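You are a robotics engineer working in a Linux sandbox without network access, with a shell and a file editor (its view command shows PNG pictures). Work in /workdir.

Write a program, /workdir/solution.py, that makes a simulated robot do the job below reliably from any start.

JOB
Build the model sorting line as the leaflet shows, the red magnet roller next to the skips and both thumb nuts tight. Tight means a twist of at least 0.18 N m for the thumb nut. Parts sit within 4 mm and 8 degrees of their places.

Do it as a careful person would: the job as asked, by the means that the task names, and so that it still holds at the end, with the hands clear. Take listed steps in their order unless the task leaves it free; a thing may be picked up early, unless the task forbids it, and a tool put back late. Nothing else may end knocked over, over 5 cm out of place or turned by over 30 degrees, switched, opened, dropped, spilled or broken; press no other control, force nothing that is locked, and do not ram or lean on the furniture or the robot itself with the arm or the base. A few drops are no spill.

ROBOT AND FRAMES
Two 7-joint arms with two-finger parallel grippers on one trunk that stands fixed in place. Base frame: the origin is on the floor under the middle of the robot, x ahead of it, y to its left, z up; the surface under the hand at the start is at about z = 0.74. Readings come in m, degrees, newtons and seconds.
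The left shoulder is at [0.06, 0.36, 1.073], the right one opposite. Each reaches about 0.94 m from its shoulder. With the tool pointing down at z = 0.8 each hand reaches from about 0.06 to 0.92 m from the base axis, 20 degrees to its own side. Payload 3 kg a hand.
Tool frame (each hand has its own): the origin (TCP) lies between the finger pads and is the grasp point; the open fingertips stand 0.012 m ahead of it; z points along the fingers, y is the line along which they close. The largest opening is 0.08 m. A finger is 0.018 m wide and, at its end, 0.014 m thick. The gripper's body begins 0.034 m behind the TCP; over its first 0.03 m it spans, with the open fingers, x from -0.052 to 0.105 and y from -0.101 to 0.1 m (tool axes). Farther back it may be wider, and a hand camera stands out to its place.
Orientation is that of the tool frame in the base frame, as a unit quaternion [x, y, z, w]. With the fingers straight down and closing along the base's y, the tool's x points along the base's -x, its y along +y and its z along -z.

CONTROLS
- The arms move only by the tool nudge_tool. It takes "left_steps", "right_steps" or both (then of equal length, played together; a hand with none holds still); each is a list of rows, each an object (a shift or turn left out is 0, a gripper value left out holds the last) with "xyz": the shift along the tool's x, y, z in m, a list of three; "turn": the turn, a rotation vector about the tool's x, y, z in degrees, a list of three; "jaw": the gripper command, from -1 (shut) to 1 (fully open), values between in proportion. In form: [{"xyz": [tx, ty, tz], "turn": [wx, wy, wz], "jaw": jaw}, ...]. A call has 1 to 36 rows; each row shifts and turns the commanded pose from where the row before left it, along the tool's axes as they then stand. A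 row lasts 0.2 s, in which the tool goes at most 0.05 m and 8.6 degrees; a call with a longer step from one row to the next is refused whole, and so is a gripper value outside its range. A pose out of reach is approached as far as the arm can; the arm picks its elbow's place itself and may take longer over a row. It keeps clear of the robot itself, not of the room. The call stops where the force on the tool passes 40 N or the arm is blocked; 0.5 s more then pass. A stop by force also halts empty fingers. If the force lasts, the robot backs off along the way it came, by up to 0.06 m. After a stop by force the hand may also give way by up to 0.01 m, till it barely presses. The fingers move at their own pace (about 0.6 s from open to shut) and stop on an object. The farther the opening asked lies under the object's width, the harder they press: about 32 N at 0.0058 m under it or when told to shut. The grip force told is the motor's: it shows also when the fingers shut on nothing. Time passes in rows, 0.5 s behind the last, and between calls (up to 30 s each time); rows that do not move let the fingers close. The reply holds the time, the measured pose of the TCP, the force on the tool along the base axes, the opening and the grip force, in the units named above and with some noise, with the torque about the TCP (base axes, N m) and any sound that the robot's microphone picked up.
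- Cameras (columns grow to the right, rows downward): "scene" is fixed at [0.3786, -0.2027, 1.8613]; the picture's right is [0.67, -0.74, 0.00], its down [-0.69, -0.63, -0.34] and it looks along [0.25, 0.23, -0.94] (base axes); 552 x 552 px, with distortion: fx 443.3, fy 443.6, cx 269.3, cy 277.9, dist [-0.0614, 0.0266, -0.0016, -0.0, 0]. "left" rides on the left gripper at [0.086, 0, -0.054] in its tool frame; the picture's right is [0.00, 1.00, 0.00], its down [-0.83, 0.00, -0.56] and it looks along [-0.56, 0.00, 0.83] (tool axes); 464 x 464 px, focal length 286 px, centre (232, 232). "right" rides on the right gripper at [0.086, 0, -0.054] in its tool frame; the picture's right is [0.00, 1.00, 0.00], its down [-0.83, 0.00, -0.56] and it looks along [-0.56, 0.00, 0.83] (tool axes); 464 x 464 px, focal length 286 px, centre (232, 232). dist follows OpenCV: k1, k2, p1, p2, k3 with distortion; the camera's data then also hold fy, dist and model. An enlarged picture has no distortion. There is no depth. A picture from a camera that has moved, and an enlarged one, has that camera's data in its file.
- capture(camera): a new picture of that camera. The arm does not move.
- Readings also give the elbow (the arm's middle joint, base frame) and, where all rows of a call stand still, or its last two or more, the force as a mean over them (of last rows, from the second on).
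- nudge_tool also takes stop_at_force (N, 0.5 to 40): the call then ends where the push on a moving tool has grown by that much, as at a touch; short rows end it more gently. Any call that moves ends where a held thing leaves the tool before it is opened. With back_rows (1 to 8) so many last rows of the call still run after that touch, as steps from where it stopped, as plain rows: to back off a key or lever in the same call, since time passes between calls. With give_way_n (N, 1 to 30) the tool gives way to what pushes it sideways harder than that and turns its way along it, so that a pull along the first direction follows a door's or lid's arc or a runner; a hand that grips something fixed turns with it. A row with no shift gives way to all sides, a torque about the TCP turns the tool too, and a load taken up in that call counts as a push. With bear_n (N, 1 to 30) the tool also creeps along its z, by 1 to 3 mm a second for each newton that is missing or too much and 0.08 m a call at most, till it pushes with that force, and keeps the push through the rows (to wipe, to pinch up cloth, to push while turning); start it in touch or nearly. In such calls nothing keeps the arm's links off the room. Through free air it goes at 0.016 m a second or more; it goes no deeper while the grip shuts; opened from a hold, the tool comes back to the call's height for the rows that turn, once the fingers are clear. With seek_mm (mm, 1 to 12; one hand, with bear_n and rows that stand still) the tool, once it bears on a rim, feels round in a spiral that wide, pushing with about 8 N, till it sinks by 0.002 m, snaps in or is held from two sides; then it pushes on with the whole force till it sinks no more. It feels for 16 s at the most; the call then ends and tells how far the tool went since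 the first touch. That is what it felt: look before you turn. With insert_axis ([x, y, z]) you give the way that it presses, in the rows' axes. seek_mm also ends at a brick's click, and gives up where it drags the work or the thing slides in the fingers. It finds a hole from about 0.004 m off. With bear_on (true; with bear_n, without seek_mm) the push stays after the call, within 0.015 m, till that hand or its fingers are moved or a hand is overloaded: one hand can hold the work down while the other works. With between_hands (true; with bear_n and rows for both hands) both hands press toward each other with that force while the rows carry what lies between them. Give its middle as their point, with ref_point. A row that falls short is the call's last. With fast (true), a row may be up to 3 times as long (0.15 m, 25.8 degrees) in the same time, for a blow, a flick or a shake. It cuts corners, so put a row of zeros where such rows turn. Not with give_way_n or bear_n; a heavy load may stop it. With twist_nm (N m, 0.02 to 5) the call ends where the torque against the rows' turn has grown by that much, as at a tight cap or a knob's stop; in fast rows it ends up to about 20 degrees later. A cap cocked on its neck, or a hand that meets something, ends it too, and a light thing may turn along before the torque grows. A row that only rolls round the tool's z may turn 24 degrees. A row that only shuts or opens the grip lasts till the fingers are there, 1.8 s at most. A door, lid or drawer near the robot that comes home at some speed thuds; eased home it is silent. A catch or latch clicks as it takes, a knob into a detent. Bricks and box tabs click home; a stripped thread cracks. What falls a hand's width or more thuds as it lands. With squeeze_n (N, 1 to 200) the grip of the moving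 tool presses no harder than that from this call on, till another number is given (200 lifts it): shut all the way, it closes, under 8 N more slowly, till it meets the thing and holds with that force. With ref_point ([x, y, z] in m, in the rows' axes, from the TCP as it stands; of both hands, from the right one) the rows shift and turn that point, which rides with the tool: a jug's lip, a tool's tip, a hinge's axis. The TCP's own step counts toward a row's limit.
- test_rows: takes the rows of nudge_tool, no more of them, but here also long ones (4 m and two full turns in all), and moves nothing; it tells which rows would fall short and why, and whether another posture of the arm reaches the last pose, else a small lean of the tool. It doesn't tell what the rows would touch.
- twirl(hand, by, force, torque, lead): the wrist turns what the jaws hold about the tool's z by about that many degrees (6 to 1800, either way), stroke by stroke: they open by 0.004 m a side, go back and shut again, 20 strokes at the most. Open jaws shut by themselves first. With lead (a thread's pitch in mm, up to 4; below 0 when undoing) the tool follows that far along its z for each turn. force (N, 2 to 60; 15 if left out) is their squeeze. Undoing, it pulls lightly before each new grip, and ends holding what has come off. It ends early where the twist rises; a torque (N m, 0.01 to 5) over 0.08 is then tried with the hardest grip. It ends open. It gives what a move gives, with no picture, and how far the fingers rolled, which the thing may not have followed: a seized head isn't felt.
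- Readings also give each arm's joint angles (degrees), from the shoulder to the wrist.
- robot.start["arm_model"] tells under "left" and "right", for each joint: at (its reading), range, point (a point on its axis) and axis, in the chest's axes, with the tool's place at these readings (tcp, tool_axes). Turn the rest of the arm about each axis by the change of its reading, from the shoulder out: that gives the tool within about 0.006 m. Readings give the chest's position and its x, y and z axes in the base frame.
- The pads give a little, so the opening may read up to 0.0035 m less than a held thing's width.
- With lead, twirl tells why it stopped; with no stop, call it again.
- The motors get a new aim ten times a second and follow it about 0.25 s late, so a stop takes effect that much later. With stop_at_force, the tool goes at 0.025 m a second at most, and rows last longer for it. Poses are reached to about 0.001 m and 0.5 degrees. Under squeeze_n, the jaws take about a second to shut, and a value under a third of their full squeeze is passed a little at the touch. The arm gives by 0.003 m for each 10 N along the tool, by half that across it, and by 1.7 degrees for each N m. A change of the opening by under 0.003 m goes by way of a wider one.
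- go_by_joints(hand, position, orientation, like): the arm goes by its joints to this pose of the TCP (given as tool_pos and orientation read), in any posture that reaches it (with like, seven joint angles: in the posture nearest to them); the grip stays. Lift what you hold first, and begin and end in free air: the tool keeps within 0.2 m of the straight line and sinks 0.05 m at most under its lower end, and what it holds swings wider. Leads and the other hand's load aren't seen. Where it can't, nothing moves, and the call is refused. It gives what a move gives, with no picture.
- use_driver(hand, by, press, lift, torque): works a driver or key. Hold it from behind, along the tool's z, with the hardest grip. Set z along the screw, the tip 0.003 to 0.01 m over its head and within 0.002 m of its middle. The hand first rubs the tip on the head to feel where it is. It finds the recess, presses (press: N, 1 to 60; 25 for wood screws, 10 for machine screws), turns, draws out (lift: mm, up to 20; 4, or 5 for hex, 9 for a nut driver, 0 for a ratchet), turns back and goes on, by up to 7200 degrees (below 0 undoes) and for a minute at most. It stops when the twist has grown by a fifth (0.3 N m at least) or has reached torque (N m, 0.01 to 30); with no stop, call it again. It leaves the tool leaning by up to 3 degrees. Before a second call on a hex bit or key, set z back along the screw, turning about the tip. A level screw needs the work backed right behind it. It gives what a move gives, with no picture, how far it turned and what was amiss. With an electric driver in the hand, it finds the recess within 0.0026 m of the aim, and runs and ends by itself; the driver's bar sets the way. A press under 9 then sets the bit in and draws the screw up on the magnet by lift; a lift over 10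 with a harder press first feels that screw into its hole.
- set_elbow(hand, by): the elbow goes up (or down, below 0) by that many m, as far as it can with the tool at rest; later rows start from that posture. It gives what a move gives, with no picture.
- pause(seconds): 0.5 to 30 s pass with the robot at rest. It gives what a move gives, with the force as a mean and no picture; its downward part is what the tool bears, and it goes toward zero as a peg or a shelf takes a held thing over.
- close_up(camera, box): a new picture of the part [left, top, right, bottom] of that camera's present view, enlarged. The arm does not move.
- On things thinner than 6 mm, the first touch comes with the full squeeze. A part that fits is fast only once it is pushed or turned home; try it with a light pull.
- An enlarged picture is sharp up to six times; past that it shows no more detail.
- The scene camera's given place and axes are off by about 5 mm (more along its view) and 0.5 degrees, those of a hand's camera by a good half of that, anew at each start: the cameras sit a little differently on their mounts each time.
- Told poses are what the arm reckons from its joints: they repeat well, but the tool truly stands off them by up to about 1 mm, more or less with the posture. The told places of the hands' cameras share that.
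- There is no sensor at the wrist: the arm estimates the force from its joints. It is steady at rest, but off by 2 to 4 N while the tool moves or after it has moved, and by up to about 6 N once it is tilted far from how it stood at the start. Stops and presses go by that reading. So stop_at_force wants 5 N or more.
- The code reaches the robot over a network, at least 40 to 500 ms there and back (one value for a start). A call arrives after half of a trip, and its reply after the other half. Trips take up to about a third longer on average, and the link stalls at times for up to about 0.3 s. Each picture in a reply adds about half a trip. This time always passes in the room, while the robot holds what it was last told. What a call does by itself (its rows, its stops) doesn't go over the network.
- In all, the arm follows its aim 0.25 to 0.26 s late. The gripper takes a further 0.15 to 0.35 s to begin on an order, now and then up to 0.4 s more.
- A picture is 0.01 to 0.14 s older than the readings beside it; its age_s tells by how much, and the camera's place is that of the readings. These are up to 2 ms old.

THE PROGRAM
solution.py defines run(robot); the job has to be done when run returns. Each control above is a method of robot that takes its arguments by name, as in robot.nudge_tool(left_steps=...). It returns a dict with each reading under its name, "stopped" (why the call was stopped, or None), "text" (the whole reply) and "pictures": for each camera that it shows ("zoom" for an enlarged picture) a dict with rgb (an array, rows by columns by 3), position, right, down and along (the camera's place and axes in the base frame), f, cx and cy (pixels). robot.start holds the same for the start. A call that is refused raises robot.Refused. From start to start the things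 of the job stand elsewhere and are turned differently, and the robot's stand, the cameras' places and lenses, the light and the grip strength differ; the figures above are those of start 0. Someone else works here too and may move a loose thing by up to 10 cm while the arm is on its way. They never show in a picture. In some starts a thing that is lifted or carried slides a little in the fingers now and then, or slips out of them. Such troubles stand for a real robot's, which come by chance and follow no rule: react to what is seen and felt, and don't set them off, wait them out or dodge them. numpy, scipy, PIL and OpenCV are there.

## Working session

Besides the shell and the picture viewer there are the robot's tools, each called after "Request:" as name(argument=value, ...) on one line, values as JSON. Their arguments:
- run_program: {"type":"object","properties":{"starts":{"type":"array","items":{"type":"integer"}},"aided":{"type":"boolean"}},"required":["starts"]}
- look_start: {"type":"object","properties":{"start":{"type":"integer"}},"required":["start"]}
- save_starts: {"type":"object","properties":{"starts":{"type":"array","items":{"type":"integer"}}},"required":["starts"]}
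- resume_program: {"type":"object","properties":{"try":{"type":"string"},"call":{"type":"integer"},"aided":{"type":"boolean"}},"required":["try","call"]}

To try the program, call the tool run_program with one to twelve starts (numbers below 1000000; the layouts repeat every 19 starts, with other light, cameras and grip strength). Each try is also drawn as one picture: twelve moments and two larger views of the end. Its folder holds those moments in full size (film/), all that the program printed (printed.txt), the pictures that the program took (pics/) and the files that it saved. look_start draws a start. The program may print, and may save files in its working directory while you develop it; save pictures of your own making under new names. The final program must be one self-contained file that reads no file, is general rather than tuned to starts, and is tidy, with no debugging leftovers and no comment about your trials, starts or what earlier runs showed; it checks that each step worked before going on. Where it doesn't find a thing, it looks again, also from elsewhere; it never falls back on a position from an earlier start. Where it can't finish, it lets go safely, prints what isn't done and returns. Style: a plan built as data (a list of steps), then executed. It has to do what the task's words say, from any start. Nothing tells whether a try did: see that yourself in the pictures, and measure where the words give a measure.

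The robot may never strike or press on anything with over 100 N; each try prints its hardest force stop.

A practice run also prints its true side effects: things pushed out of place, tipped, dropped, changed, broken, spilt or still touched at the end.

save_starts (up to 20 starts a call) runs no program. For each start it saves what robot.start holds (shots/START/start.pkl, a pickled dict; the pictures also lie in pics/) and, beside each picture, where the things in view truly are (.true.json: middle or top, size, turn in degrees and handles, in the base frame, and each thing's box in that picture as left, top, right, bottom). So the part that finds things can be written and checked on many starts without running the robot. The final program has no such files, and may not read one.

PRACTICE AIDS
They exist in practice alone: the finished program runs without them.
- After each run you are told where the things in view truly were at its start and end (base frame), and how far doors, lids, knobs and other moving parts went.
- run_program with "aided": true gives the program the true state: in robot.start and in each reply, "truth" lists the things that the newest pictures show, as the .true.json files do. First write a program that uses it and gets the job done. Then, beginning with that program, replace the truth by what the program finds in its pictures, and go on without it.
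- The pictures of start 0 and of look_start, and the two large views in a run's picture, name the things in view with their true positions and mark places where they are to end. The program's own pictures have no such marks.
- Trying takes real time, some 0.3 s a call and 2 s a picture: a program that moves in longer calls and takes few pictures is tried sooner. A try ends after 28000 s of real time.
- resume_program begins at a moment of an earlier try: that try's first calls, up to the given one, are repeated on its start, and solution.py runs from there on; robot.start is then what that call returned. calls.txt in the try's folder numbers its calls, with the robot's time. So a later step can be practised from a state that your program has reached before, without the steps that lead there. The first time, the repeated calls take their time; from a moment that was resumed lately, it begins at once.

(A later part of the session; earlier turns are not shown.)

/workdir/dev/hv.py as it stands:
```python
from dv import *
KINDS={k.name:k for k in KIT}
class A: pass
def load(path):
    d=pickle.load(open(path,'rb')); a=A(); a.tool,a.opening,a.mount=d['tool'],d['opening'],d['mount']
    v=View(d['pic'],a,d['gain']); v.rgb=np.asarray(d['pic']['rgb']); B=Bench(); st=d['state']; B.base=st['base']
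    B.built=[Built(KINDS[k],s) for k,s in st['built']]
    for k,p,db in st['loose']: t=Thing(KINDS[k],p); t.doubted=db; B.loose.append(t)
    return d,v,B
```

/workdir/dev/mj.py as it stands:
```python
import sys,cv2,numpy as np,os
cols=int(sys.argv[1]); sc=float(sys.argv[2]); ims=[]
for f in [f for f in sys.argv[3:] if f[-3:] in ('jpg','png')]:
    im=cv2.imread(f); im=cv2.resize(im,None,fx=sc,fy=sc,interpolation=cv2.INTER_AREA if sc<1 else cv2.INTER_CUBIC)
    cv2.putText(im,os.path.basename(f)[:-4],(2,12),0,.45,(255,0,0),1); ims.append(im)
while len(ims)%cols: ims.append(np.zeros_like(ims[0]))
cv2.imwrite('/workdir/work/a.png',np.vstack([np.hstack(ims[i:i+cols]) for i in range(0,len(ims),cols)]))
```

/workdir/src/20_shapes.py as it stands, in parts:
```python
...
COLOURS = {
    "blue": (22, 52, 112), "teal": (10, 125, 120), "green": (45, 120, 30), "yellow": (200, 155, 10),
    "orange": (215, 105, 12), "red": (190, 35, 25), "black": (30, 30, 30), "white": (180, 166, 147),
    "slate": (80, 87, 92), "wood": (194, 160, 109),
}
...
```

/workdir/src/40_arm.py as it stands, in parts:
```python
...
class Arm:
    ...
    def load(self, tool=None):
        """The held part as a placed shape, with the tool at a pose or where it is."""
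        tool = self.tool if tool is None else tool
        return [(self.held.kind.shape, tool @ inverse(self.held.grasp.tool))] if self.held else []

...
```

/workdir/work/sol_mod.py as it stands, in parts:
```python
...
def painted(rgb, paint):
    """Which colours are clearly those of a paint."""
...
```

```bash
cd /workdir && head -4 runs/023_start56/log.txt | cut -c1-150; grep "base \[" runs/023_start56/log.txt | cut -c1-100; python3 dev/mj.py 4 0.75 runs/023_start56/dbg/*_152_base.jpg runs/023_start56/dbg/*_208_scan.jpg runs/023_start56/dbg/*_209_examine.jpg runs/023_start56/dbg/*_230_scan.jpg runs/023_start56/dbg/*_234_examine.jpg runs/023_start68/dbg/*_250_examine.jpg runs/023_start68/dbg/*_254_examine.jpg runs/023_start59/dbg/*_241_examine.jpg runs/023_start59/dbg/*_293_examine.jpg runs/023_start56/dbg/001*calib.jpg; sed -n '/\[313\]/,$p' runs/023_start68/log.txt | grep "SETB\|bridge" | head -12| cut -c1-200
```

```text
[7] right mount [ 0.63 -0.55  3.46 -0.29 -0.19  0.24] base [599.61 -67.07 763.24   0.     0.    -0.14] 0.93
[14] left mount [ 0.22 -2.47 -3.94 -0.37 -0.1  -0.02] base [599.86 -67.1  762.89   0.     0.    -0.07] 0.92
[28] scan left 7.6s 12 pics +side frame [177.9  292.42  15.12] tilt 0; +side frame [121.69 292.31  15.13] tilt 0; +red magnet roller [ 24.88 331.75  -
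[39] scan right 7.3s 9 pics +yellow skip [  81.02 -292.78    5.25] tilt 1; +green skip [ 129.25 -117.07    6.08] tilt 2; +feed chute [  45.86 -214.48 
[7] right mount [ 0.63 -0.55  3.46 -0.29 -0.19  0.24] base [599.61 -67.07 763.24   0.     0.    -0.1
[14] left mount [ 0.22 -2.47 -3.94 -0.37 -0.1  -0.02] base [599.86 -67.1  762.89   0.     0.    -0.0
[50] base [-0.19  0.56  0.09 -0.07  0.17  0.16] support 0.98
[67] base [-0.22  0.2   0.26 -0.21  0.08  0.11] support 0.9
[89] base [-0.11 -0.06  0.71  0.06  0.09 -0.  ] support 0.87
[111] base [-0.27  0.15  0.55 -0.05  0.26  0.15] support 0.83
[134] base [ 0.06 -1.08  0.23 -0.09  0.09 -0.  ] support 0.45
[152] base [ 0.47 -0.91  0.25 -0.14  0.02  0.17] support 0.32
[175] base [-0.27 -0.91  0.55 -0.13 -0.16  0.  ] support 0.58
[197] base [ 0.11 -0.85  0.47 -0.17 -0.05  0.18] support 0.57
[315] SETBACK the pillar slipped out of the fingers
[344] TAKE right camera bridge [ 210.84 -436.4    -5.23] grasp [-1.69  0.   21.63] x [-0.91  0.   -0.42] z [ 0.42  0.   -0.91] cost 2.9 cpu 79 real 1059 sim 552.3
[346] scan right 1.2s 1 pics ?camera bridge [ 210.84 -436.4    -5.23] tilt 3
[347] examine camera bridge off [0.53 1.33 0.08] 0.3 support 0.01
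[347] SETBACK the camera bridge is not where it was
[350] scan right 1.0s 2 pics +camera bridge [ 256.92 -470.02   -6.31] tilt 1
[353] examine camera bridge off [-0.23 -0.43 -0.2 ] 0.3 support 1.0
[353] SETBACK no camera bridge can be taken
[356] examine camera bridge off [0.18 0.04 0.2 ] 0.0 support 1.0
[356] SETBACK no camera bridge can be taken
[359] examine camera bridge off [ 0.   -0.    0.01] 0.0 support 1.0
[359] SETBACK no camera bridge can be taken
```

View /workdir/work/a.png

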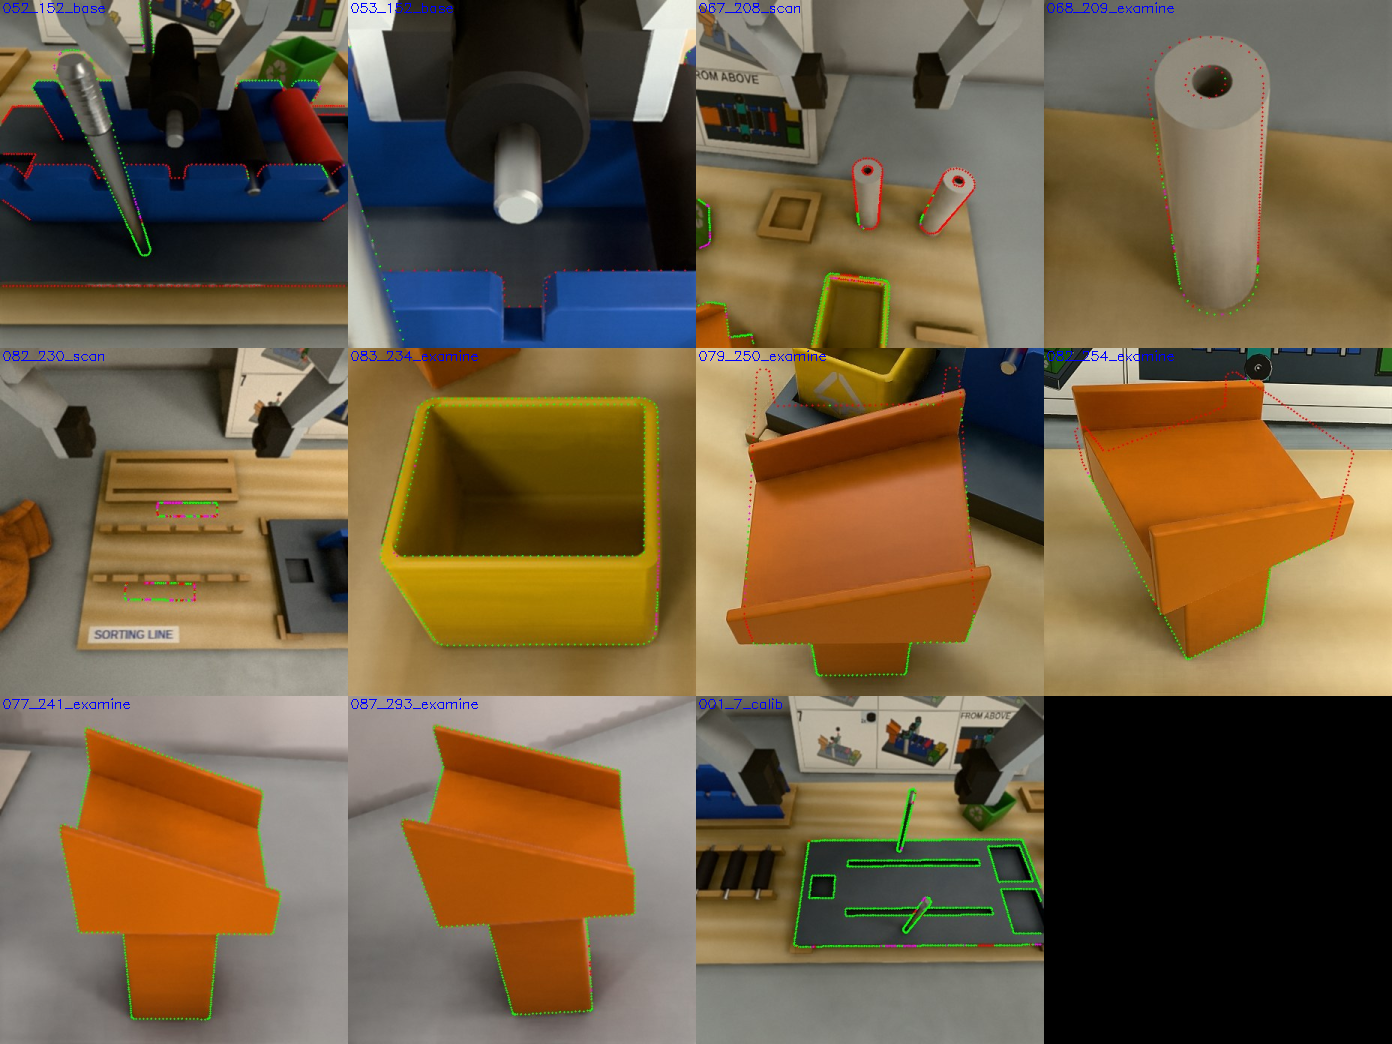

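```bash
cd /workdir && cat > dev/t_gain.py <<'EOF'
import pickle,glob,sys,numpy as np
np.set_printoptions(precision=2,suppress=True,linewidth=200)
for r in sys.argv[1:]:
    rows=[]
    for f in sorted(glob.glob(f'/workdir/runs/{r}/dbg/*.pkl')):
        d=pickle.load(open(f,'rb'))
        if d['pic']['f']<330: rows.append((f.split('_')[-2], np.array(d['gain']), d['mount'][0,3]))
    for m in sorted({round(x[2],4) for x in rows}):
        g=np.array([x[1] for x in rows if round(x[2],4)==m]); print(r, 'R/G', (g[:,0]/g[:,1]).min().round(2),(g[:,0]/g[:,1]).max().round(2),'B/G',(g[:,2]/g[:,1]).min().round(2),(g[:,2]/g[:,1]).max().round(2),'G',g[:,1].min().round(2),g[:,1].max().round(2))
    if len(sys.argv)==2: print(' '.join(f'{a}:{b}' for a,b,_ in rows))
EOF
python3 dev/t_gain.py 023_start56; python3 dev/t_gain.py 023_start5{0,1,2,3,4,5,8,9} 023_start6{6,7,8}; grep -n "" runs/023_start59/calls.txt | sed -n '243,249p' | cut -c1-300
```

```text
023_start56 R/G 0.92 1.0 B/G 1.12 1.83 G 1.21 10.17
023_start56 R/G 0.88 0.97 B/G 1.12 1.94 G 1.35 2.48
28:[1.29 1.35 1.54] 39:[1.21 1.21 1.35] 42:[1.61 1.68 1.88] 48:[1.73 1.81 2.03] 50:[1.31 1.36 1.59] 50:[1.31 1.36 1.59] 57:[1.38 1.43 1.66] 59:[1.58 1.66 1.97] 65:[1.73 1.87 2.35] 67:[1.5  1.57 1.95] 67:[1.5  1.57 1.95] 75:[1.37 1.42 1.65] 89:[1.38 1.45 1.74] 111:[1.62 1.71 2.17] 134:[2.18 2.31 3.88] 152:[ 9.59 10.17 18.43] 175:[1.87 2.   3.  ] 197:[2.26 2.48 4.8 ] 208:[1.91 2.09 3.81] 212:[1.85 2.02 3.59] 220:[1.93 2.11 3.56] 225:[1.8  1.94 3.11] 230:[1.76 2.01 3.58]
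023_start50 R/G 0.92 0.96 B/G 1.01 1.09 G 0.84 1.23
023_start50 R/G 0.91 0.96 B/G 0.93 1.06 G 0.79 4.39
023_start51 R/G 0.93 0.97 B/G 0.95 1.04 G 0.98 1.61
023_start51 R/G 0.93 0.96 B/G 0.99 1.07 G 1.24 1.63
023_start52 R/G 0.97 1.0 B/G 0.99 1.05 G 1.19 1.55
023_start52 R/G 0.96 0.99 B/G 0.98 1.03 G 0.9 1.5
023_start53 R/G 0.92 0.96 B/G 1.07 1.22 G 0.94 1.74
023_start53 R/G 0.95 0.99 B/G 1.07 1.25 G 1.02 1.54
023_start54 R/G 0.99 1.03 B/G 0.96 1.05 G 1.03 1.29
023_start54 R/G 0.97 1.02 B/G 0.97 1.05 G 0.93 1.57
023_start55 R/G 0.96 1.01 B/G 1.02 1.1 G 0.88 1.14
023_start55 R/G 0.97 1.01 B/G 0.93 1.0 G 0.83 1.52
023_start58 R/G 1.01 1.05 B/G 0.95 1.02 G 0.82 1.04
023_start58 R/G 1.01 1.05 B/G 0.91 0.98 G 0.86 1.48
023_start59 R/G 0.97 0.98 B/G 0.97 1.01 G 0.89 1.1
023_start59 R/G 0.97 1.02 B/G 0.93 1.0 G 0.83 1.39
023_start66 R/G 0.94 0.98 B/G 0.99 1.11 G 1.07 1.43
023_start66 R/G 0.93 0.98 B/G 0.98 1.06 G 0.96 1.71
023_start67 R/G 0.96 1.02 B/G 0.96 1.05 G 0.96 1.4
023_start68 R/G 0.99 1.03 B/G 0.95 1.0 G 0.93 1.27
023_start68 R/G 1.04 1.07 B/G 0.97 1.04 G 0.84 1.13
243:243 358.4 s nudge_tool
244:244 360.3 s nudge_tool
245:245 362.1 s nudge_tool
246:246 363.7 s nudge_tool
247:247 365.1 s nudge_tool
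248:248 366.3 s nudge_tool
249:249 367.6 s nudge_tool
```

```bash
cd /workdir && cat > dev/t_gain2.py <<'EOF'
from hv import *
for r in sys.argv[1:]:
    ref={}
    out={}
    for f in sorted(glob.glob(f'/workdir/runs/{r}/dbg/*.pkl')):
        d=pickle.load(open(f,'rb'))
        if d['pic']['f']>330: continue
        m=round(d['mount'][0,3],4); ref.setdefault(m,np.array(d['gain']))
        rgb=cv2.GaussianBlur(np.float32(d['pic']['rgb']),(0,0),.8); s=rgb*ref[m]; w=s[painted(s,'wood')]
        b=COLOURS['wood']/np.median(w,axis=0) if len(w)>500 else np.zeros(3)+np.nan
        out.setdefault(m,[]).append(f"{f.split('_')[-2]}:n{len(w)//1000} x{b[1]:.2f} B{b[2]/b[1]:.2f} m{rgb.mean():.0f}")
    for m in out: print(r,ref[m],' | '.join(dict.fromkeys(out[m])))
EOF
cd dev; python3 t_gain2.py 023_start56 023_start50
```

```text
023_start56 [1.287 1.347 1.542] 28:n52 x1.03 B1.01 m97 | 42:n43 x1.25 B0.98 m72 | 48:n33 x1.40 B1.01 m60 | 50:n53 x1.02 B1.04 m75 | 57:n56 x1.05 B1.01 m82 | 59:n62 x1.23 B1.03 m78 | 65:n54 x1.34 B1.08 m69 | 67:n20 x0.99 B1.00 m65 | 75:n32 x0.99 B1.00 m84 | 89:n45 x0.97 B1.02 m69 | 111:n41 x1.13 B1.04 m64 | 175:n40 x1.33 B1.15 m63 | 197:n48 x1.41 B1.13 m61 | 230:n61 x0.92 B1.00 m111
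023_start56 [1.209 1.21  1.351] 39:n56 x1.00 B1.00 m111 | 134:n37 x1.48 B1.17 m59 | 152:n37 x1.44 B1.15 m59 | 208:n58 x1.14 B1.05 m106 | 212:n47 x1.19 B1.06 m101 | 220:n54 x1.19 B1.03 m93 | 225:n57 x1.13 B1.02 m100
023_start50 [0.895 0.938 0.951] 27:n62 x1.00 B1.00 m137 | 41:n46 x1.31 B1.02 m118 | 47:n46 x1.17 B1.04 m117 | 49:n63 x0.88 B1.01 m136 | 56:n71 x0.95 B1.00 m137 | 58:n74 x1.15 B1.05 m127 | 64:n76 x1.18 B1.06 m117 | 66:n22 x1.01 B1.02 m97 | 73:n37 x0.95 B1.00 m130 | 87:n46 x1.05 B1.01 m94 | 111:n45 x1.21 B1.03 m94 | 133:n44 x1.25 B1.01 m95 | 156:n48 x1.30 B1.04 m93 | 178:n60 x1.26 B1.07 m98 | 247:n74 x1.18 B1.04 m143
023_start50 [0.919 0.98  1.004] 38:n59 x1.00 B1.00 m145 | 202:n72 x1.05 B1.01 m103 | 224:n63 x0.97 B1.00 m125 | 270:n64 x0.95 B1.01 m115 | 284:n59 x0.94 B1.00 m143 | 310:n33 x0.88 B1.00 m157 | 329:n91 x0.82 B0.94 m162 | 333:n98 x0.94 B0.99 m146 | 342:n122 x0.89 B0.96 m149 | 344:n37 x1.61 B1.09 m122 | 353:n29 x1.05 B1.02 m142 | 367:n63 x1.05 B1.04 m108 | 385:n52 x0.84 B0.98 m159 | 400:n41 x1.08 B1.03 m125 | 410:n71 x0.97 B1.00 m128 | 430:n43 x1.01 B1.01 m133
```

```bash
cd /workdir && wc -l src/*.py dev/*.py && cat src/00_head.py src/10_geometry.py src/20_shapes.py
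```

```text
    18 src/00_head.py
   235 src/10_geometry.py
   200 src/20_shapes.py
   275 src/30_vision.py
   249 src/40_arm.py
   229 src/50_bench.py
   132 src/60_planner.py
   366 src/70_job.py
    93 dev/ba.py
     8 dev/ba1.py
    26 dev/ba2.py
    18 dev/ba3.py
    21 dev/ba4.py
    14 dev/ba5.py
    20 dev/col.py
    39 dev/dv.py
     4 dev/ed.py
   129 dev/hooks.py
     9 dev/hv.py
    18 dev/m0.py
     7 dev/mj.py
    18 dev/mkdata.py
    17 dev/mkstates.py
    14 dev/mont.py
    30 dev/ortho.py
    13 dev/r_data.py
     4 dev/r_survey.py
     8 dev/r_x.py
    10 dev/t_a.py
    15 dev/t_b2.py
    18 dev/t_base.py
    33 dev/t_cal2.py
    17 dev/t_calib.py
    17 dev/t_dbg.py
    40 dev/t_det.py
    10 dev/t_gain.py
    12 dev/t_gain2.py
    23 dev/t_plan.py
    20 dev/t_re.py
    23 dev/t_scan.py
    13 dev/t_show.py
    41 dev/x1.py
    63 dev/xlib.py
  2569 total
"""Builds the model sorting line.

Each part is found by fitting its shape to the hand cameras' pictures, taken with a grasp that
suits both where it lies and where it goes, measured again in the fingers, and set into its
place under a force limit. The order of work is the leaflet's, listed in PLAN.
"""

import contextlib
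import copy
import functools
import itertools
from typing import NamedTuple

import cv2
import numpy as np
from scipy.spatial import ConvexHull
from scipy.spatial.transform import Rotation

# ---------------------------------------------------------------------------
# Geometry
# ---------------------------------------------------------------------------

MM = 0.001
X, Y, Z = np.eye(3)


def pose(position=(0, 0, 0), rotation=None):
    """A rigid motion as a 4 x 4 matrix."""
    result = np.eye(4)
    result[:3, 3] = position
    if rotation is not None:
        result[:3, :3] = rotation
    return result


def shift(x=0.0, y=0.0, z=0.0):
    """A translation given in mm."""
    return pose(np.array([x, y, z]) * MM)


def turn(axis, degrees):
    return pose(rotation=Rotation.from_rotvec(unit(axis) * np.radians(degrees)).as_matrix())


def inverse(motion):
    return pose(-motion[:3, :3].T @ motion[:3, 3], motion[:3, :3].T)


def moved(motion, points):
    return np.asarray(points) @ motion[:3, :3].T + motion[:3, 3]


def from_twist(twist):
    return pose(twist[:3], Rotation.from_rotvec(twist[3:]).as_matrix())


def to_twist(motion):
    return np.r_[motion[:3, 3], Rotation.from_matrix(motion[:3, :3]).as_rotvec()]


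def unit(vectors):
    vectors = np.asarray(vectors, float)
    return vectors / np.maximum(np.linalg.norm(vectors, axis=-1, keepdims=True), 1e-12)


def angle_between(a, b):
    return float(np.degrees(np.arccos(np.clip(unit(a) @ unit(b), -1, 1))))


def gap(a, b):
    """Distance (m) and turn (degrees) between two poses."""
    twist = to_twist(inverse(a) @ b)
    return float(np.linalg.norm(twist[:3])), float(np.degrees(np.linalg.norm(twist[3:])))


def turned_about(motion, rotation, centre=None):
    """The pose after a base-frame rotation about a point, by default its own origin."""
    centre = motion[:3, 3] if centre is None else centre
    return pose(centre) @ rotation @ pose(-centre) @ motion


def aligning(a, b):
    """The smallest rotation that takes direction a to direction b."""
    axis = np.cross(a, b)
    if np.linalg.norm(axis) < 1e-9:
        axis = np.cross(a, X if abs(unit(a)[0]) < 0.9 else Y)
    return turn(axis, angle_between(a, b))


def lifted(motion, mm):
    return shift(z=mm) @ motion


def wrapped(degrees):
    return (degrees + 180) % 360 - 180


def ramp(values, zero, one):
    return np.clip((values - zero) / (one - zero), 0, 1)


def firmness(mm, degrees, frame=np.eye(4)):
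    """The inverse covariance of a pose that may be off so far along and about the axes of a frame on it."""
    back = inverse(frame)
    carry = np.kron(np.eye(2), back[:3, :3])
    carry[:3, 3:] = np.cross(back[:3, 3], back[:3, :3].T).T
    carry /= np.r_[np.broadcast_to(mm, 3) * MM, np.radians(np.broadcast_to(degrees, 3))][:, None]
    return carry.T @ carry


class Solid:
    """A convex piece of a thing, made from corner points given in mm."""

    def __init__(self, corners, paint=None):
        corners = np.asarray(corners, float) * MM
        hull = ConvexHull(corners)
        self.paint = paint
        self.corners = corners[hull.vertices]
        self.planes = hull.equations[np.unique(hull.equations.round(5), axis=0, return_index=True)[1]]
        self.triangles = corners[hull.simplices]
        self.edges = []
        for face, neighbours in enumerate(hull.neighbors):
            for opposite, other in enumerate(neighbours):
                normals = hull.equations[[face, other], :3]
                if other > face and normals[0] @ normals[1] < 0.99999:
                    self.edges.append((*corners[np.delete(hull.simplices[face], opposite)], *normals))

    def blocks(self, eye, points):
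        """Which of the straight lines from the eye to the points pass through the solid."""
        near = self.planes[:, :3] @ eye + self.planes[:, 3]
        far = points @ self.planes[:, :3].T + self.planes[:, 3]
        with np.errstate(divide="ignore", invalid="ignore"):
            crossing = near / (near - far)
        enter = np.where(near > 0, np.where(far < 0, crossing, 2), 0).max(axis=1)
        leave = np.where((near <= 0) & (far > 0), crossing, 1).min(axis=1)
        return enter < leave

    def skin(self):
        """Points that cover the surface."""
        patches, spacing = [], 3 * MM
        for triangle in self.triangles:
            sides = np.linalg.norm(triangle - np.roll(triangle, 1, axis=0), axis=1)
            a, b, apex = np.roll(triangle, 1 - sides.argmin(), axis=0)
            for level in np.linspace(0, 1, int(sides.max() / spacing) + 2):
                across = np.linspace(0, 1, int(sides.min() * level / spacing) + 2)[:, None]
                patches.append(apex + level * (a + across * (b - a) - apex))
        points = np.vstack([self.corners] + patches)
        return points[np.unique(np.round(points / (0.7 * spacing)).astype(int), axis=0, return_index=True)[1]]


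def box(xs, ys, zs, paint=None, radius=0.0):
    """A box between the given limits, its edges rounded by the radius."""
    ball = unit([d for d in itertools.product((0, 0.4, 1), repeat=3) if max(d) == 1]) if radius else np.zeros((1, 3))
    corners = []
    for sides in itertools.product((0, 1), repeat=3):
        outward = np.array(sides) * 2 - 1
        corner = np.array([sorted(limits)[side] for limits, side in zip((xs, ys, zs), sides)])
        corners.append(corner + (ball - 1) * outward * radius)
    return Solid(np.vstack(corners), paint)


def extruded(outline, axis, limits, paint=None):
    """A convex outline in the two other axes, drawn out along one axis."""
    return Solid([np.insert(np.array(point, float), axis, limit) for point in outline for limit in limits], paint)


def circle(radius, centre=(0, 0), sides=32):
    angles = np.arange(sides) * 2 * np.pi / sides
    return np.c_[np.cos(angles), np.sin(angles)] * radius + centre


def rectangle(xs, ys):
    return np.array([(xs[0], ys[0]), (xs[1], ys[0]), (xs[1], ys[1]), (xs[0], ys[1])], float)


def lathed(profile, axis=2, centre=(0, 0), paint=None, sides=32):
    """A convex body of revolution from (radius, height) pairs."""
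    return Solid([np.insert(point, axis, height) for radius, height in profile
                  for point in circle(radius, centre, sides)], paint)


class Shape:
    """A thing's solids, and sample points on the edges that a camera can find.

    Outline samples lie between two faces of a painted solid. Rim samples lie round an
    opening (outline, height, facing up or down) whose inside looks darker than its face.
    Steps are edges (two ends, two normals) behind which the same paint lies in shade.
    A hollow thing has a body of its own, which the fingers have to keep clear of.
    """

    def __init__(self, solids, openings=(), body=None, steps=(), spacing=1.5 * MM):
        self.solids, self.body, self.steps = solids, body or solids, steps
        self.corners = np.vstack([solid.corners for solid in solids])
        self.centre = (self.corners.min(axis=0) + self.corners.max(axis=0)) / 2
        self.radius = np.linalg.norm(self.corners - self.centre, axis=1).max()
        edges = [(*edge, solid.paint) for solid in solids if solid.paint for edge in solid.edges]
        edges += [(*edge, "step") for edge in steps]
        for outline, height, facing in openings:
            points = np.c_[outline, np.full(len(outline), height)] * MM
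            for a, b in zip(points, np.roll(points, -1, axis=0)):
                edges.append((a, b, Z * facing, unit(np.cross(b - a, Z)), "rim"))
        rows, paints = [], []
        for a, b, first, second, paint in edges:
            length = np.linalg.norm(b - a)
            count = max(1, round(length / spacing))
            for fraction in (np.arange(count) + 0.5) / count:
                rows.append(np.r_[a + fraction * (b - a), (b - a) / length, first, second, length / count])
                paints.append(paint)
        rows = np.array(rows).reshape(-1, 13)
        self.points, self.tangents, self.first, self.second = np.split(rows[:, :12], 4, axis=1)
        self.lengths, self.paints = rows[:, 12], np.array(paints)

    def blocks(self, eye, points, paint=None):
        hit = np.zeros(len(points), bool)
        rays = points - eye
        along = np.clip((self.centre - eye) @ rays.T / (rays * rays).sum(axis=1), 0, 1)
        close = np.linalg.norm(eye + along[:, None] * rays - self.centre, axis=1) < self.radius
        if close.any():
            for solid in self.solids:
                if paint is None or solid.paint == paint:
                    hit[close] |= solid.blocks(eye, points[close])
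        return hit


class Obstacles:
    """Placed shapes that a moving one is to keep clear of."""

    def __init__(self, items):
        solids = [(solid, place) for shape, place in items for solid in shape.body]
        self.planes = [solid.planes @ inverse(place) for solid, place in solids]
        corners = [moved(place, solid.corners) for solid, place in solids]
        self.low = np.array([points.min(axis=0) for points in corners]).reshape(-1, 3)
        self.high = np.array([points.max(axis=0) for points in corners]).reshape(-1, 3)

    def clearance(self, items, enough):
        """The least gap (m) to the placed shapes, counted up to enough."""
        least = enough
        for solid, place in ((solid, place) for shape, place in items for solid in shape.body):
            corners = moved(place, solid.corners)
            near = (self.low < corners.max(axis=0) + least) & (self.high > corners.min(axis=0) - least)
            near = np.flatnonzero(near.all(axis=1))
            skin = moved(place, solid.skin) if len(near) else None
            for index in near:
                points = skin[((skin > self.low[index] - least) & (skin < self.high[index] + least)).all(axis=1)]
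                if len(points):
                    planes = self.planes[index]
                    least = min(least, (points @ planes[:, :3].T + planes[:, 3]).max(axis=1).min())
                if least <= 0:
                    return 0.0
        return least


# ---------------------------------------------------------------------------
# The gripper and the kit (sizes in mm)
# ---------------------------------------------------------------------------

COLOURS = {
    "blue": (22, 52, 112), "teal": (10, 125, 120), "green": (45, 120, 30), "yellow": (200, 155, 10),
    "orange": (215, 105, 12), "red": (190, 35, 25), "black": (30, 30, 30), "white": (180, 166, 147),
    "slate": (80, 87, 92), "wood": (194, 160, 109),
}

DOWN = np.diag([-1.0, 1.0, -1.0, 1.0])
NOMINAL_MOUNT = shift(86, 0, -53.7) @ turn(Y, -34.22) @ turn(Z, 90)
WIDEST = 80 * MM

PAD_SIDE = [(side * x, z) for side in (-1, 1) for x, z in ((9, -5), (9, 8), (8.4, 10.1), (7, 11.5), (5, 12))]
OPEN_PADS = Shape([extruded(PAD_SIDE, 1, (side * 40, side * 49.5), "black") for side in (-1, 1)], spacing=0.7 * MM)
SHANK = Solid([(x, y, z) for half, ys, z in ((9.5, (8, 14), -4), (10.5, (13, 25.5), -25), (10.5, (13, 25.5), -35))
               for x in (-half, half) for y in ys])
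FINGER = Shape([extruded(PAD_SIDE, 1, (0, 14)), SHANK])
HAND = Shape([
    box((-20, 20), (-103, 103), (-108, -34)),
    box((-52, -20), (-17, 17), (-81, -43)),
    extruded([(110, -67), (95, -46), (72, -61), (87, -82)], 1, (-13, 13)),
    extruded([(20, -102), (20, -90), (80, -66), (84, -76)], 1, (-5, 5)),
    box((-45, 45), (-105, 105), (-152, -105)),
    lathed([(46, -105), (65, -150), (65, -290)], sides=12),
])


def fingers(tool, opening):
    return [(FINGER, tool @ turn(Z, side) @ pose(Y * opening / 2)) for side in (0, 180)]


# The base's own frame lies in the middle of its top, with y toward the chute's end.
SLOT_X, SLOT_Y, SKIP_X, SKIP_Y, CHUTE_Y, STUD_X, STUD_Y = 34, 7, 33, -125, 129, 56, 25
RECESS, STUD_TOP, BOARD_TOP, TABLE_TOP = 10, 107.7, -15, -23
NOTCH_PITCH, NOTCH_FLOOR, FRAME_TOP, PILLAR_TOP, BRIDGE_TOP = 36, 45, 56, 85, 8
SIDES = (1, -1)

RECESSES = {(0, CHUTE_Y): (15.55, 15.55), **{(side * SLOT_X, SLOT_Y): (4.5, 90.6) for side in SIDES},
            **{(side * SKIP_X, SKIP_Y): (28, 23) for side in SIDES}}


@functools.cache
def base_shape(filled=()):
    """The base, without the rims of the recesses that are filled, and with the side frames that stand in it."""
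    studs = [lathed([(3, 0), (3, STUD_TOP - 1.5), (1.7, STUD_TOP)], centre=(side * STUD_X, STUD_Y), paint="steel", sides=24)
             for side in SIDES]
    rims = [(rectangle((-a, a), (-b, b)) + centre, 0, 1) for centre, (a, b) in RECESSES.items() if centre not in filled]
    seats = [shift(x, y, -RECESS) for x, y in filled if y == SLOT_Y]
    frames = [Solid(moved(seat, solid.corners) / MM, solid.paint) for seat in seats for solid in FRAME.shape.solids]
    steps = [(*moved(seat, step[:2]), *step[2:]) for seat in seats for step in FRAME.shape.steps]
    return Shape([box((-72, 72), (-155, 155), (BOARD_TOP, 0), "slate"), *studs, *frames], rims, steps=steps, spacing=2 * MM)


BASE = base_shape()

# The kit's board holds the base between stops, so its holders have fixed places in that frame.
TABLE = Shape([box((-450, 450), (-800, 800), (TABLE_TOP - 30, TABLE_TOP))])
BOARD = Shape([box((-91, 210), (-393, 407), (TABLE_TOP, BOARD_TOP))])
HOLDERS = Shape(
    [box(xs, ys, (BOARD_TOP, top)) for xs, ys, top in (
        ((106, 195), (193, 391), -3), ((-12, -4), (190, 393), 0), ((54, 62), (190, 393), 0),
        ((136, 187), (-243, -192), -5), ((6, 14), (-382, -338), -7), ((76, 84), (-382, -338), -7))]
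    + [box((x * 50, x * 81), (y * 135, y * 164), (BOARD_TOP, -7)) for x in SIDES for y in SIDES])
LABEL = Shape([box((-83, -65), (284, 393), (BOARD_TOP, BOARD_TOP + 0.2))])
LEAFLET = Shape([extruded([(228, TABLE_TOP), (228, -18), (262, 0), (385, 245), (440, TABLE_TOP)], 1, (-160, 235))])


class Grasp(NamedTuple):
    tool: np.ndarray  # the tool's pose in the part's frame
    width: float
    cost: float


def pinches(points, closing, width, approach=-Z, cost=0.0, pitches=(0, 12, 25, 38, 47)):
    """Grasps at the points, either way round and pitched about the line on which the fingers close."""
    axes = np.c_[np.cross(closing, approach), closing, approach]
    return [Grasp(pose(np.array(point) * MM, axes) @ turn(Z, flip) @ shift(z=4) @ turn(Y, pitch) @ shift(z=-4),
                  width * MM, cost + abs(pitch) / 40)
            for point in points for flip in (0, 180) for pitch in sorted({*pitches, *(-p for p in pitches)})]


def turns(axis, count, centre=(0, 0, 0)):
    return [shift(*centre) @ turn(axis, 360 * k / count) @ inverse(shift(*centre)) for k in range(count)]


class Kind:
    """A kind of part: how it looks, may lie and may be held.

    Twins are the motions that leave it looking the same and aliases those that nearly do. Rests
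    are the directions in its own frame that may point up, and spindle is the axis of a round part.
    """

    def __init__(self, name, shape, twins, rests, grasps, spindle=None, aliases=()):
        self.name, self.shape, self.twins, self.grasps = name, shape, np.array(twins), grasps
        self.spindle, self.aliases = spindle, aliases
        self.paint = shape.solids[0].paint
        self.rests = [unit(up) for up in rests]

    def resting(self, attitude, spot):
        """The part's pose, turned so, with its middle over the spot and its lowest point as high."""
        middle, lowest = moved(attitude, self.shape.centre), moved(attitude, self.shape.corners)[:, 2].min()
        return pose(spot - np.r_[middle[:2], lowest]) @ attitude

    def off_rest(self, place):
        """By how many degrees a pose is tilted from the nearest way of lying."""
        ups = np.vstack([self.twins[:, :3, :3] @ up for up in self.rests])
        return angle_between(ups[np.argmax(ups @ place[2, :3])], place[2, :3])

    def righted(self, place):
        """The same pose; a round part that is lying is rolled so that its z or y faces up."""
        if self.spindle is None or abs(place[2, :3] @ self.spindle) > 0.9:
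            return place
        up = place[2, :3] - self.spindle * (place[2, :3] @ self.spindle)
        return place @ aligning(Y if self.spindle @ Z else Z, up)

    def nearest_twin(self, place, aim):
        """The twin of the aim that lies closest to a pose."""
        twins = aim @ self.twins
        aim = twins[np.einsum("kij,ij->k", twins[:, :3, :3], place[:3, :3]).argmax()]
        if self.spindle is not None:
            aim = aim @ from_twist(np.r_[0, 0, 0, self.spindle * (to_twist(inverse(aim) @ place)[3:] @ self.spindle)])
        return aim

    def off_seat(self, place, seat):
        """How far (m) and by how many degrees a pose is from a seat."""
        seat = self.nearest_twin(place, seat)
        return np.linalg.norm(moved(place, self.shape.centre) - moved(seat, self.shape.centre)), gap(place, seat)[1]


def frame_shape():
    cuts = [-90] + [k * NOTCH_PITCH + side * 3.75 for k in range(-2, 3) for side in (-1, 1)] + [90]
    teeth = []
    for a, b in zip(cuts[::2], cuts[1::2]):
        tops = [(y - np.sign(y - (a + b) / 2) * 1.9 * (abs(y) < 90), FRAME_TOP) for y in (a, b)]
        outline = tops + [(y, z) for y in (a, b) for z in (NOTCH_FLOOR - 1, FRAME_TOP - 2.5)]
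        teeth.append(extruded(outline, 0, (-3.85, 3.85), "blue"))
    steps = [(a * (0.7, 1, 1), b * (0.7, 1, 1), *normals) for tooth in teeth for a, b, *normals in tooth.edges
             if a[0] != b[0] and a[2] > (FRAME_TOP - 3) * MM and abs(a[1]) < 85 * MM]
    return Shape([box((-3.85, 3.85), (-90, 90), (0, NOTCH_FLOOR), "blue")] + teeth, steps=steps, spacing=1 * MM)


def roller(name, paint):
    drum = lathed([(9.1, -28), (10, -27.1), (10, 27.1), (9.1, 28)], 0, paint=paint)
    axles = [lathed([(2.8, side * 28), (2.8, side * 41)], 0, paint="steel", sides=16) for side in SIDES]
    grasps = pinches([(0, 0, 3.5), (6, 0, 3.5)], Y, 20, pitches=(0, 12)) + pinches([(-6, 0, 3.5)], Y, 20, pitches=(0, 12))
    return Kind(name, Shape([drum] + axles), [a @ b for a in turns(X, 36) for b in turns(Z, 2)], [Z], grasps, X)


def skip(name, paint):
    levels = ((25.2, 20.4, 2.6, 0), (26.75, 21.9, 4.2, 1.6), (27.1, 22, 4.2, 39.3), (26.4, 21.3, 3.5, 40))
    hull = Solid([(*(point + np.sign(point.round(6)) * (a - radius, b - radius)), z) for a, b, radius, z in levels
                  for point in moved(turn(Z, 9), np.c_[circle(radius, sides=20), np.zeros(20)])[:, :2]], paint)
    walls = ([box((side * 24.2, side * 27), (-22, 22), (0, 40)) for side in SIDES]
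             + [box((-27, 27), (side * 19.3, side * 22), (0, 40)) for side in SIDES] + [box((-27, 27), (-22, 22), (0, 3))])
    grasps = (pinches([(0, 0, 36)], Y, 44) + pinches([(0, 0, 36)], X, 54)
              + pinches([(0, 20.65, 37)], Y, 2.7, cost=0.3, pitches=(0, 12, 25))
              + pinches([(25.6, 0, 37)], X, 2.8, cost=0.3, pitches=(0, 12, 25)))
    return Kind(name, Shape([hull], [(rectangle((-24.2, 24.2), (-19.3, 19.3)), 40, 1)], walls),
                turns(Z, 2), [Z, X, Y, -Z], grasps)


BASE_PLATE = Kind("base", BASE, turns(Z, 1), [Z], [])
FRAME = Kind("side frame", frame_shape(), turns(Z, 2), [Z, X],
             [grasp for y in (18, 45, 54, 64) for grasp in pinches([(0, y, 48)], X, 8, cost=y / 200, pitches=(0, 12))],
             aliases=[shift(y=side * NOTCH_PITCH) for side in SIDES])
ROLLER, MAGNET_ROLLER = roller("black roller", "black"), roller("red magnet roller", "red")
YELLOW_SKIP, GREEN_SKIP = skip("yellow skip", "yellow"), skip("green skip", "green")
CHUTE = Kind(
    "feed chute",
    Shape([box((-14.9, 14.9), (-14.9, 14.9), (0, 62.5), "orange", 1),
           extruded([(25.8, 62.3), (25.8, 86), (-29.7, 63.8), (-29.7, 62.3)], 0, (-22, 22), "orange")]
          + [extruded([(25.8, 62.3), (25.8, 98.7), (-29.7, 77), (-29.7, 62.3)], 0, (side * 22, side * 25), "orange")
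             for side in SIDES]),
    turns(Z, 1), [Z, (1, 0, 0.16), (-1, 0, 0.16), (0, -1, 0.17), (0, 1, 0.24), (0, 0.39, -1)],
    pinches([(0, 2, 79), (0, 12, 82)], X, 50) + pinches([(side * 23, -2, 74) for side in SIDES], Y, 55.5, cost=1))
PILLAR = Kind(
    "pillar",
    Shape([lathed([(10, 0), (10, PILLAR_TOP)], paint="white")],
          [(circle(3.5, sides=16), PILLAR_TOP, 1), (circle(3.5, sides=16), 0, -1)]),
    [a @ b for a in turns(Z, 24) for b in turns(X, 2, (0, 0, PILLAR_TOP / 2))], [Z, Y],
    pinches([(0, 0, 81)], X, 20), Z)
BRIDGE = Kind(
    "camera bridge",
    Shape([box((-70, 70), (-12.9, 12.9), (0, BRIDGE_TOP), "teal"), box((-17, 17), (-12, 12), (BRIDGE_TOP, 26), "black", 3),
           lathed([(7, 0), (7, -4), (6, -5)], paint="black", sides=24)],
          [(circle(3.85, (side * STUD_X, 0), 16), height, facing) for side in SIDES
           for height, facing in ((BRIDGE_TOP, 1), (0, -1))]),
    turns(Z, 2), [Z, Y, -Z],
    pinches([(0, 0, 22)], Y, 24) + pinches([(0, 0, 22)], X, 34)
    + pinches([(0, side * 5, 24.5) for side in SIDES], X, 34, cost=0.3, pitches=(38, 47, 55)))
NUT = Kind(
    "thumb nut",
    Shape([lathed([(15, 4.5), (15, 16)], paint="black", sides=12), lathed([(7, 0), (7, 4.5)], paint="black", sides=24)],
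          [(circle(3.35, sides=16), 16, 1), (circle(3.35, sides=16), 0, -1)], spacing=1 * MM),
    turns(Z, 12), [Z, (0.55, 0.15, 0.82), (0.97, 0.26, 0), -Z],
    pinches([(0, 0, 16.5)], turn(Z, 15)[:3, 1], 29) + pinches([(0, 0, 20)], turn(Z, 15)[:3, 1], 29, cost=0.4))
```

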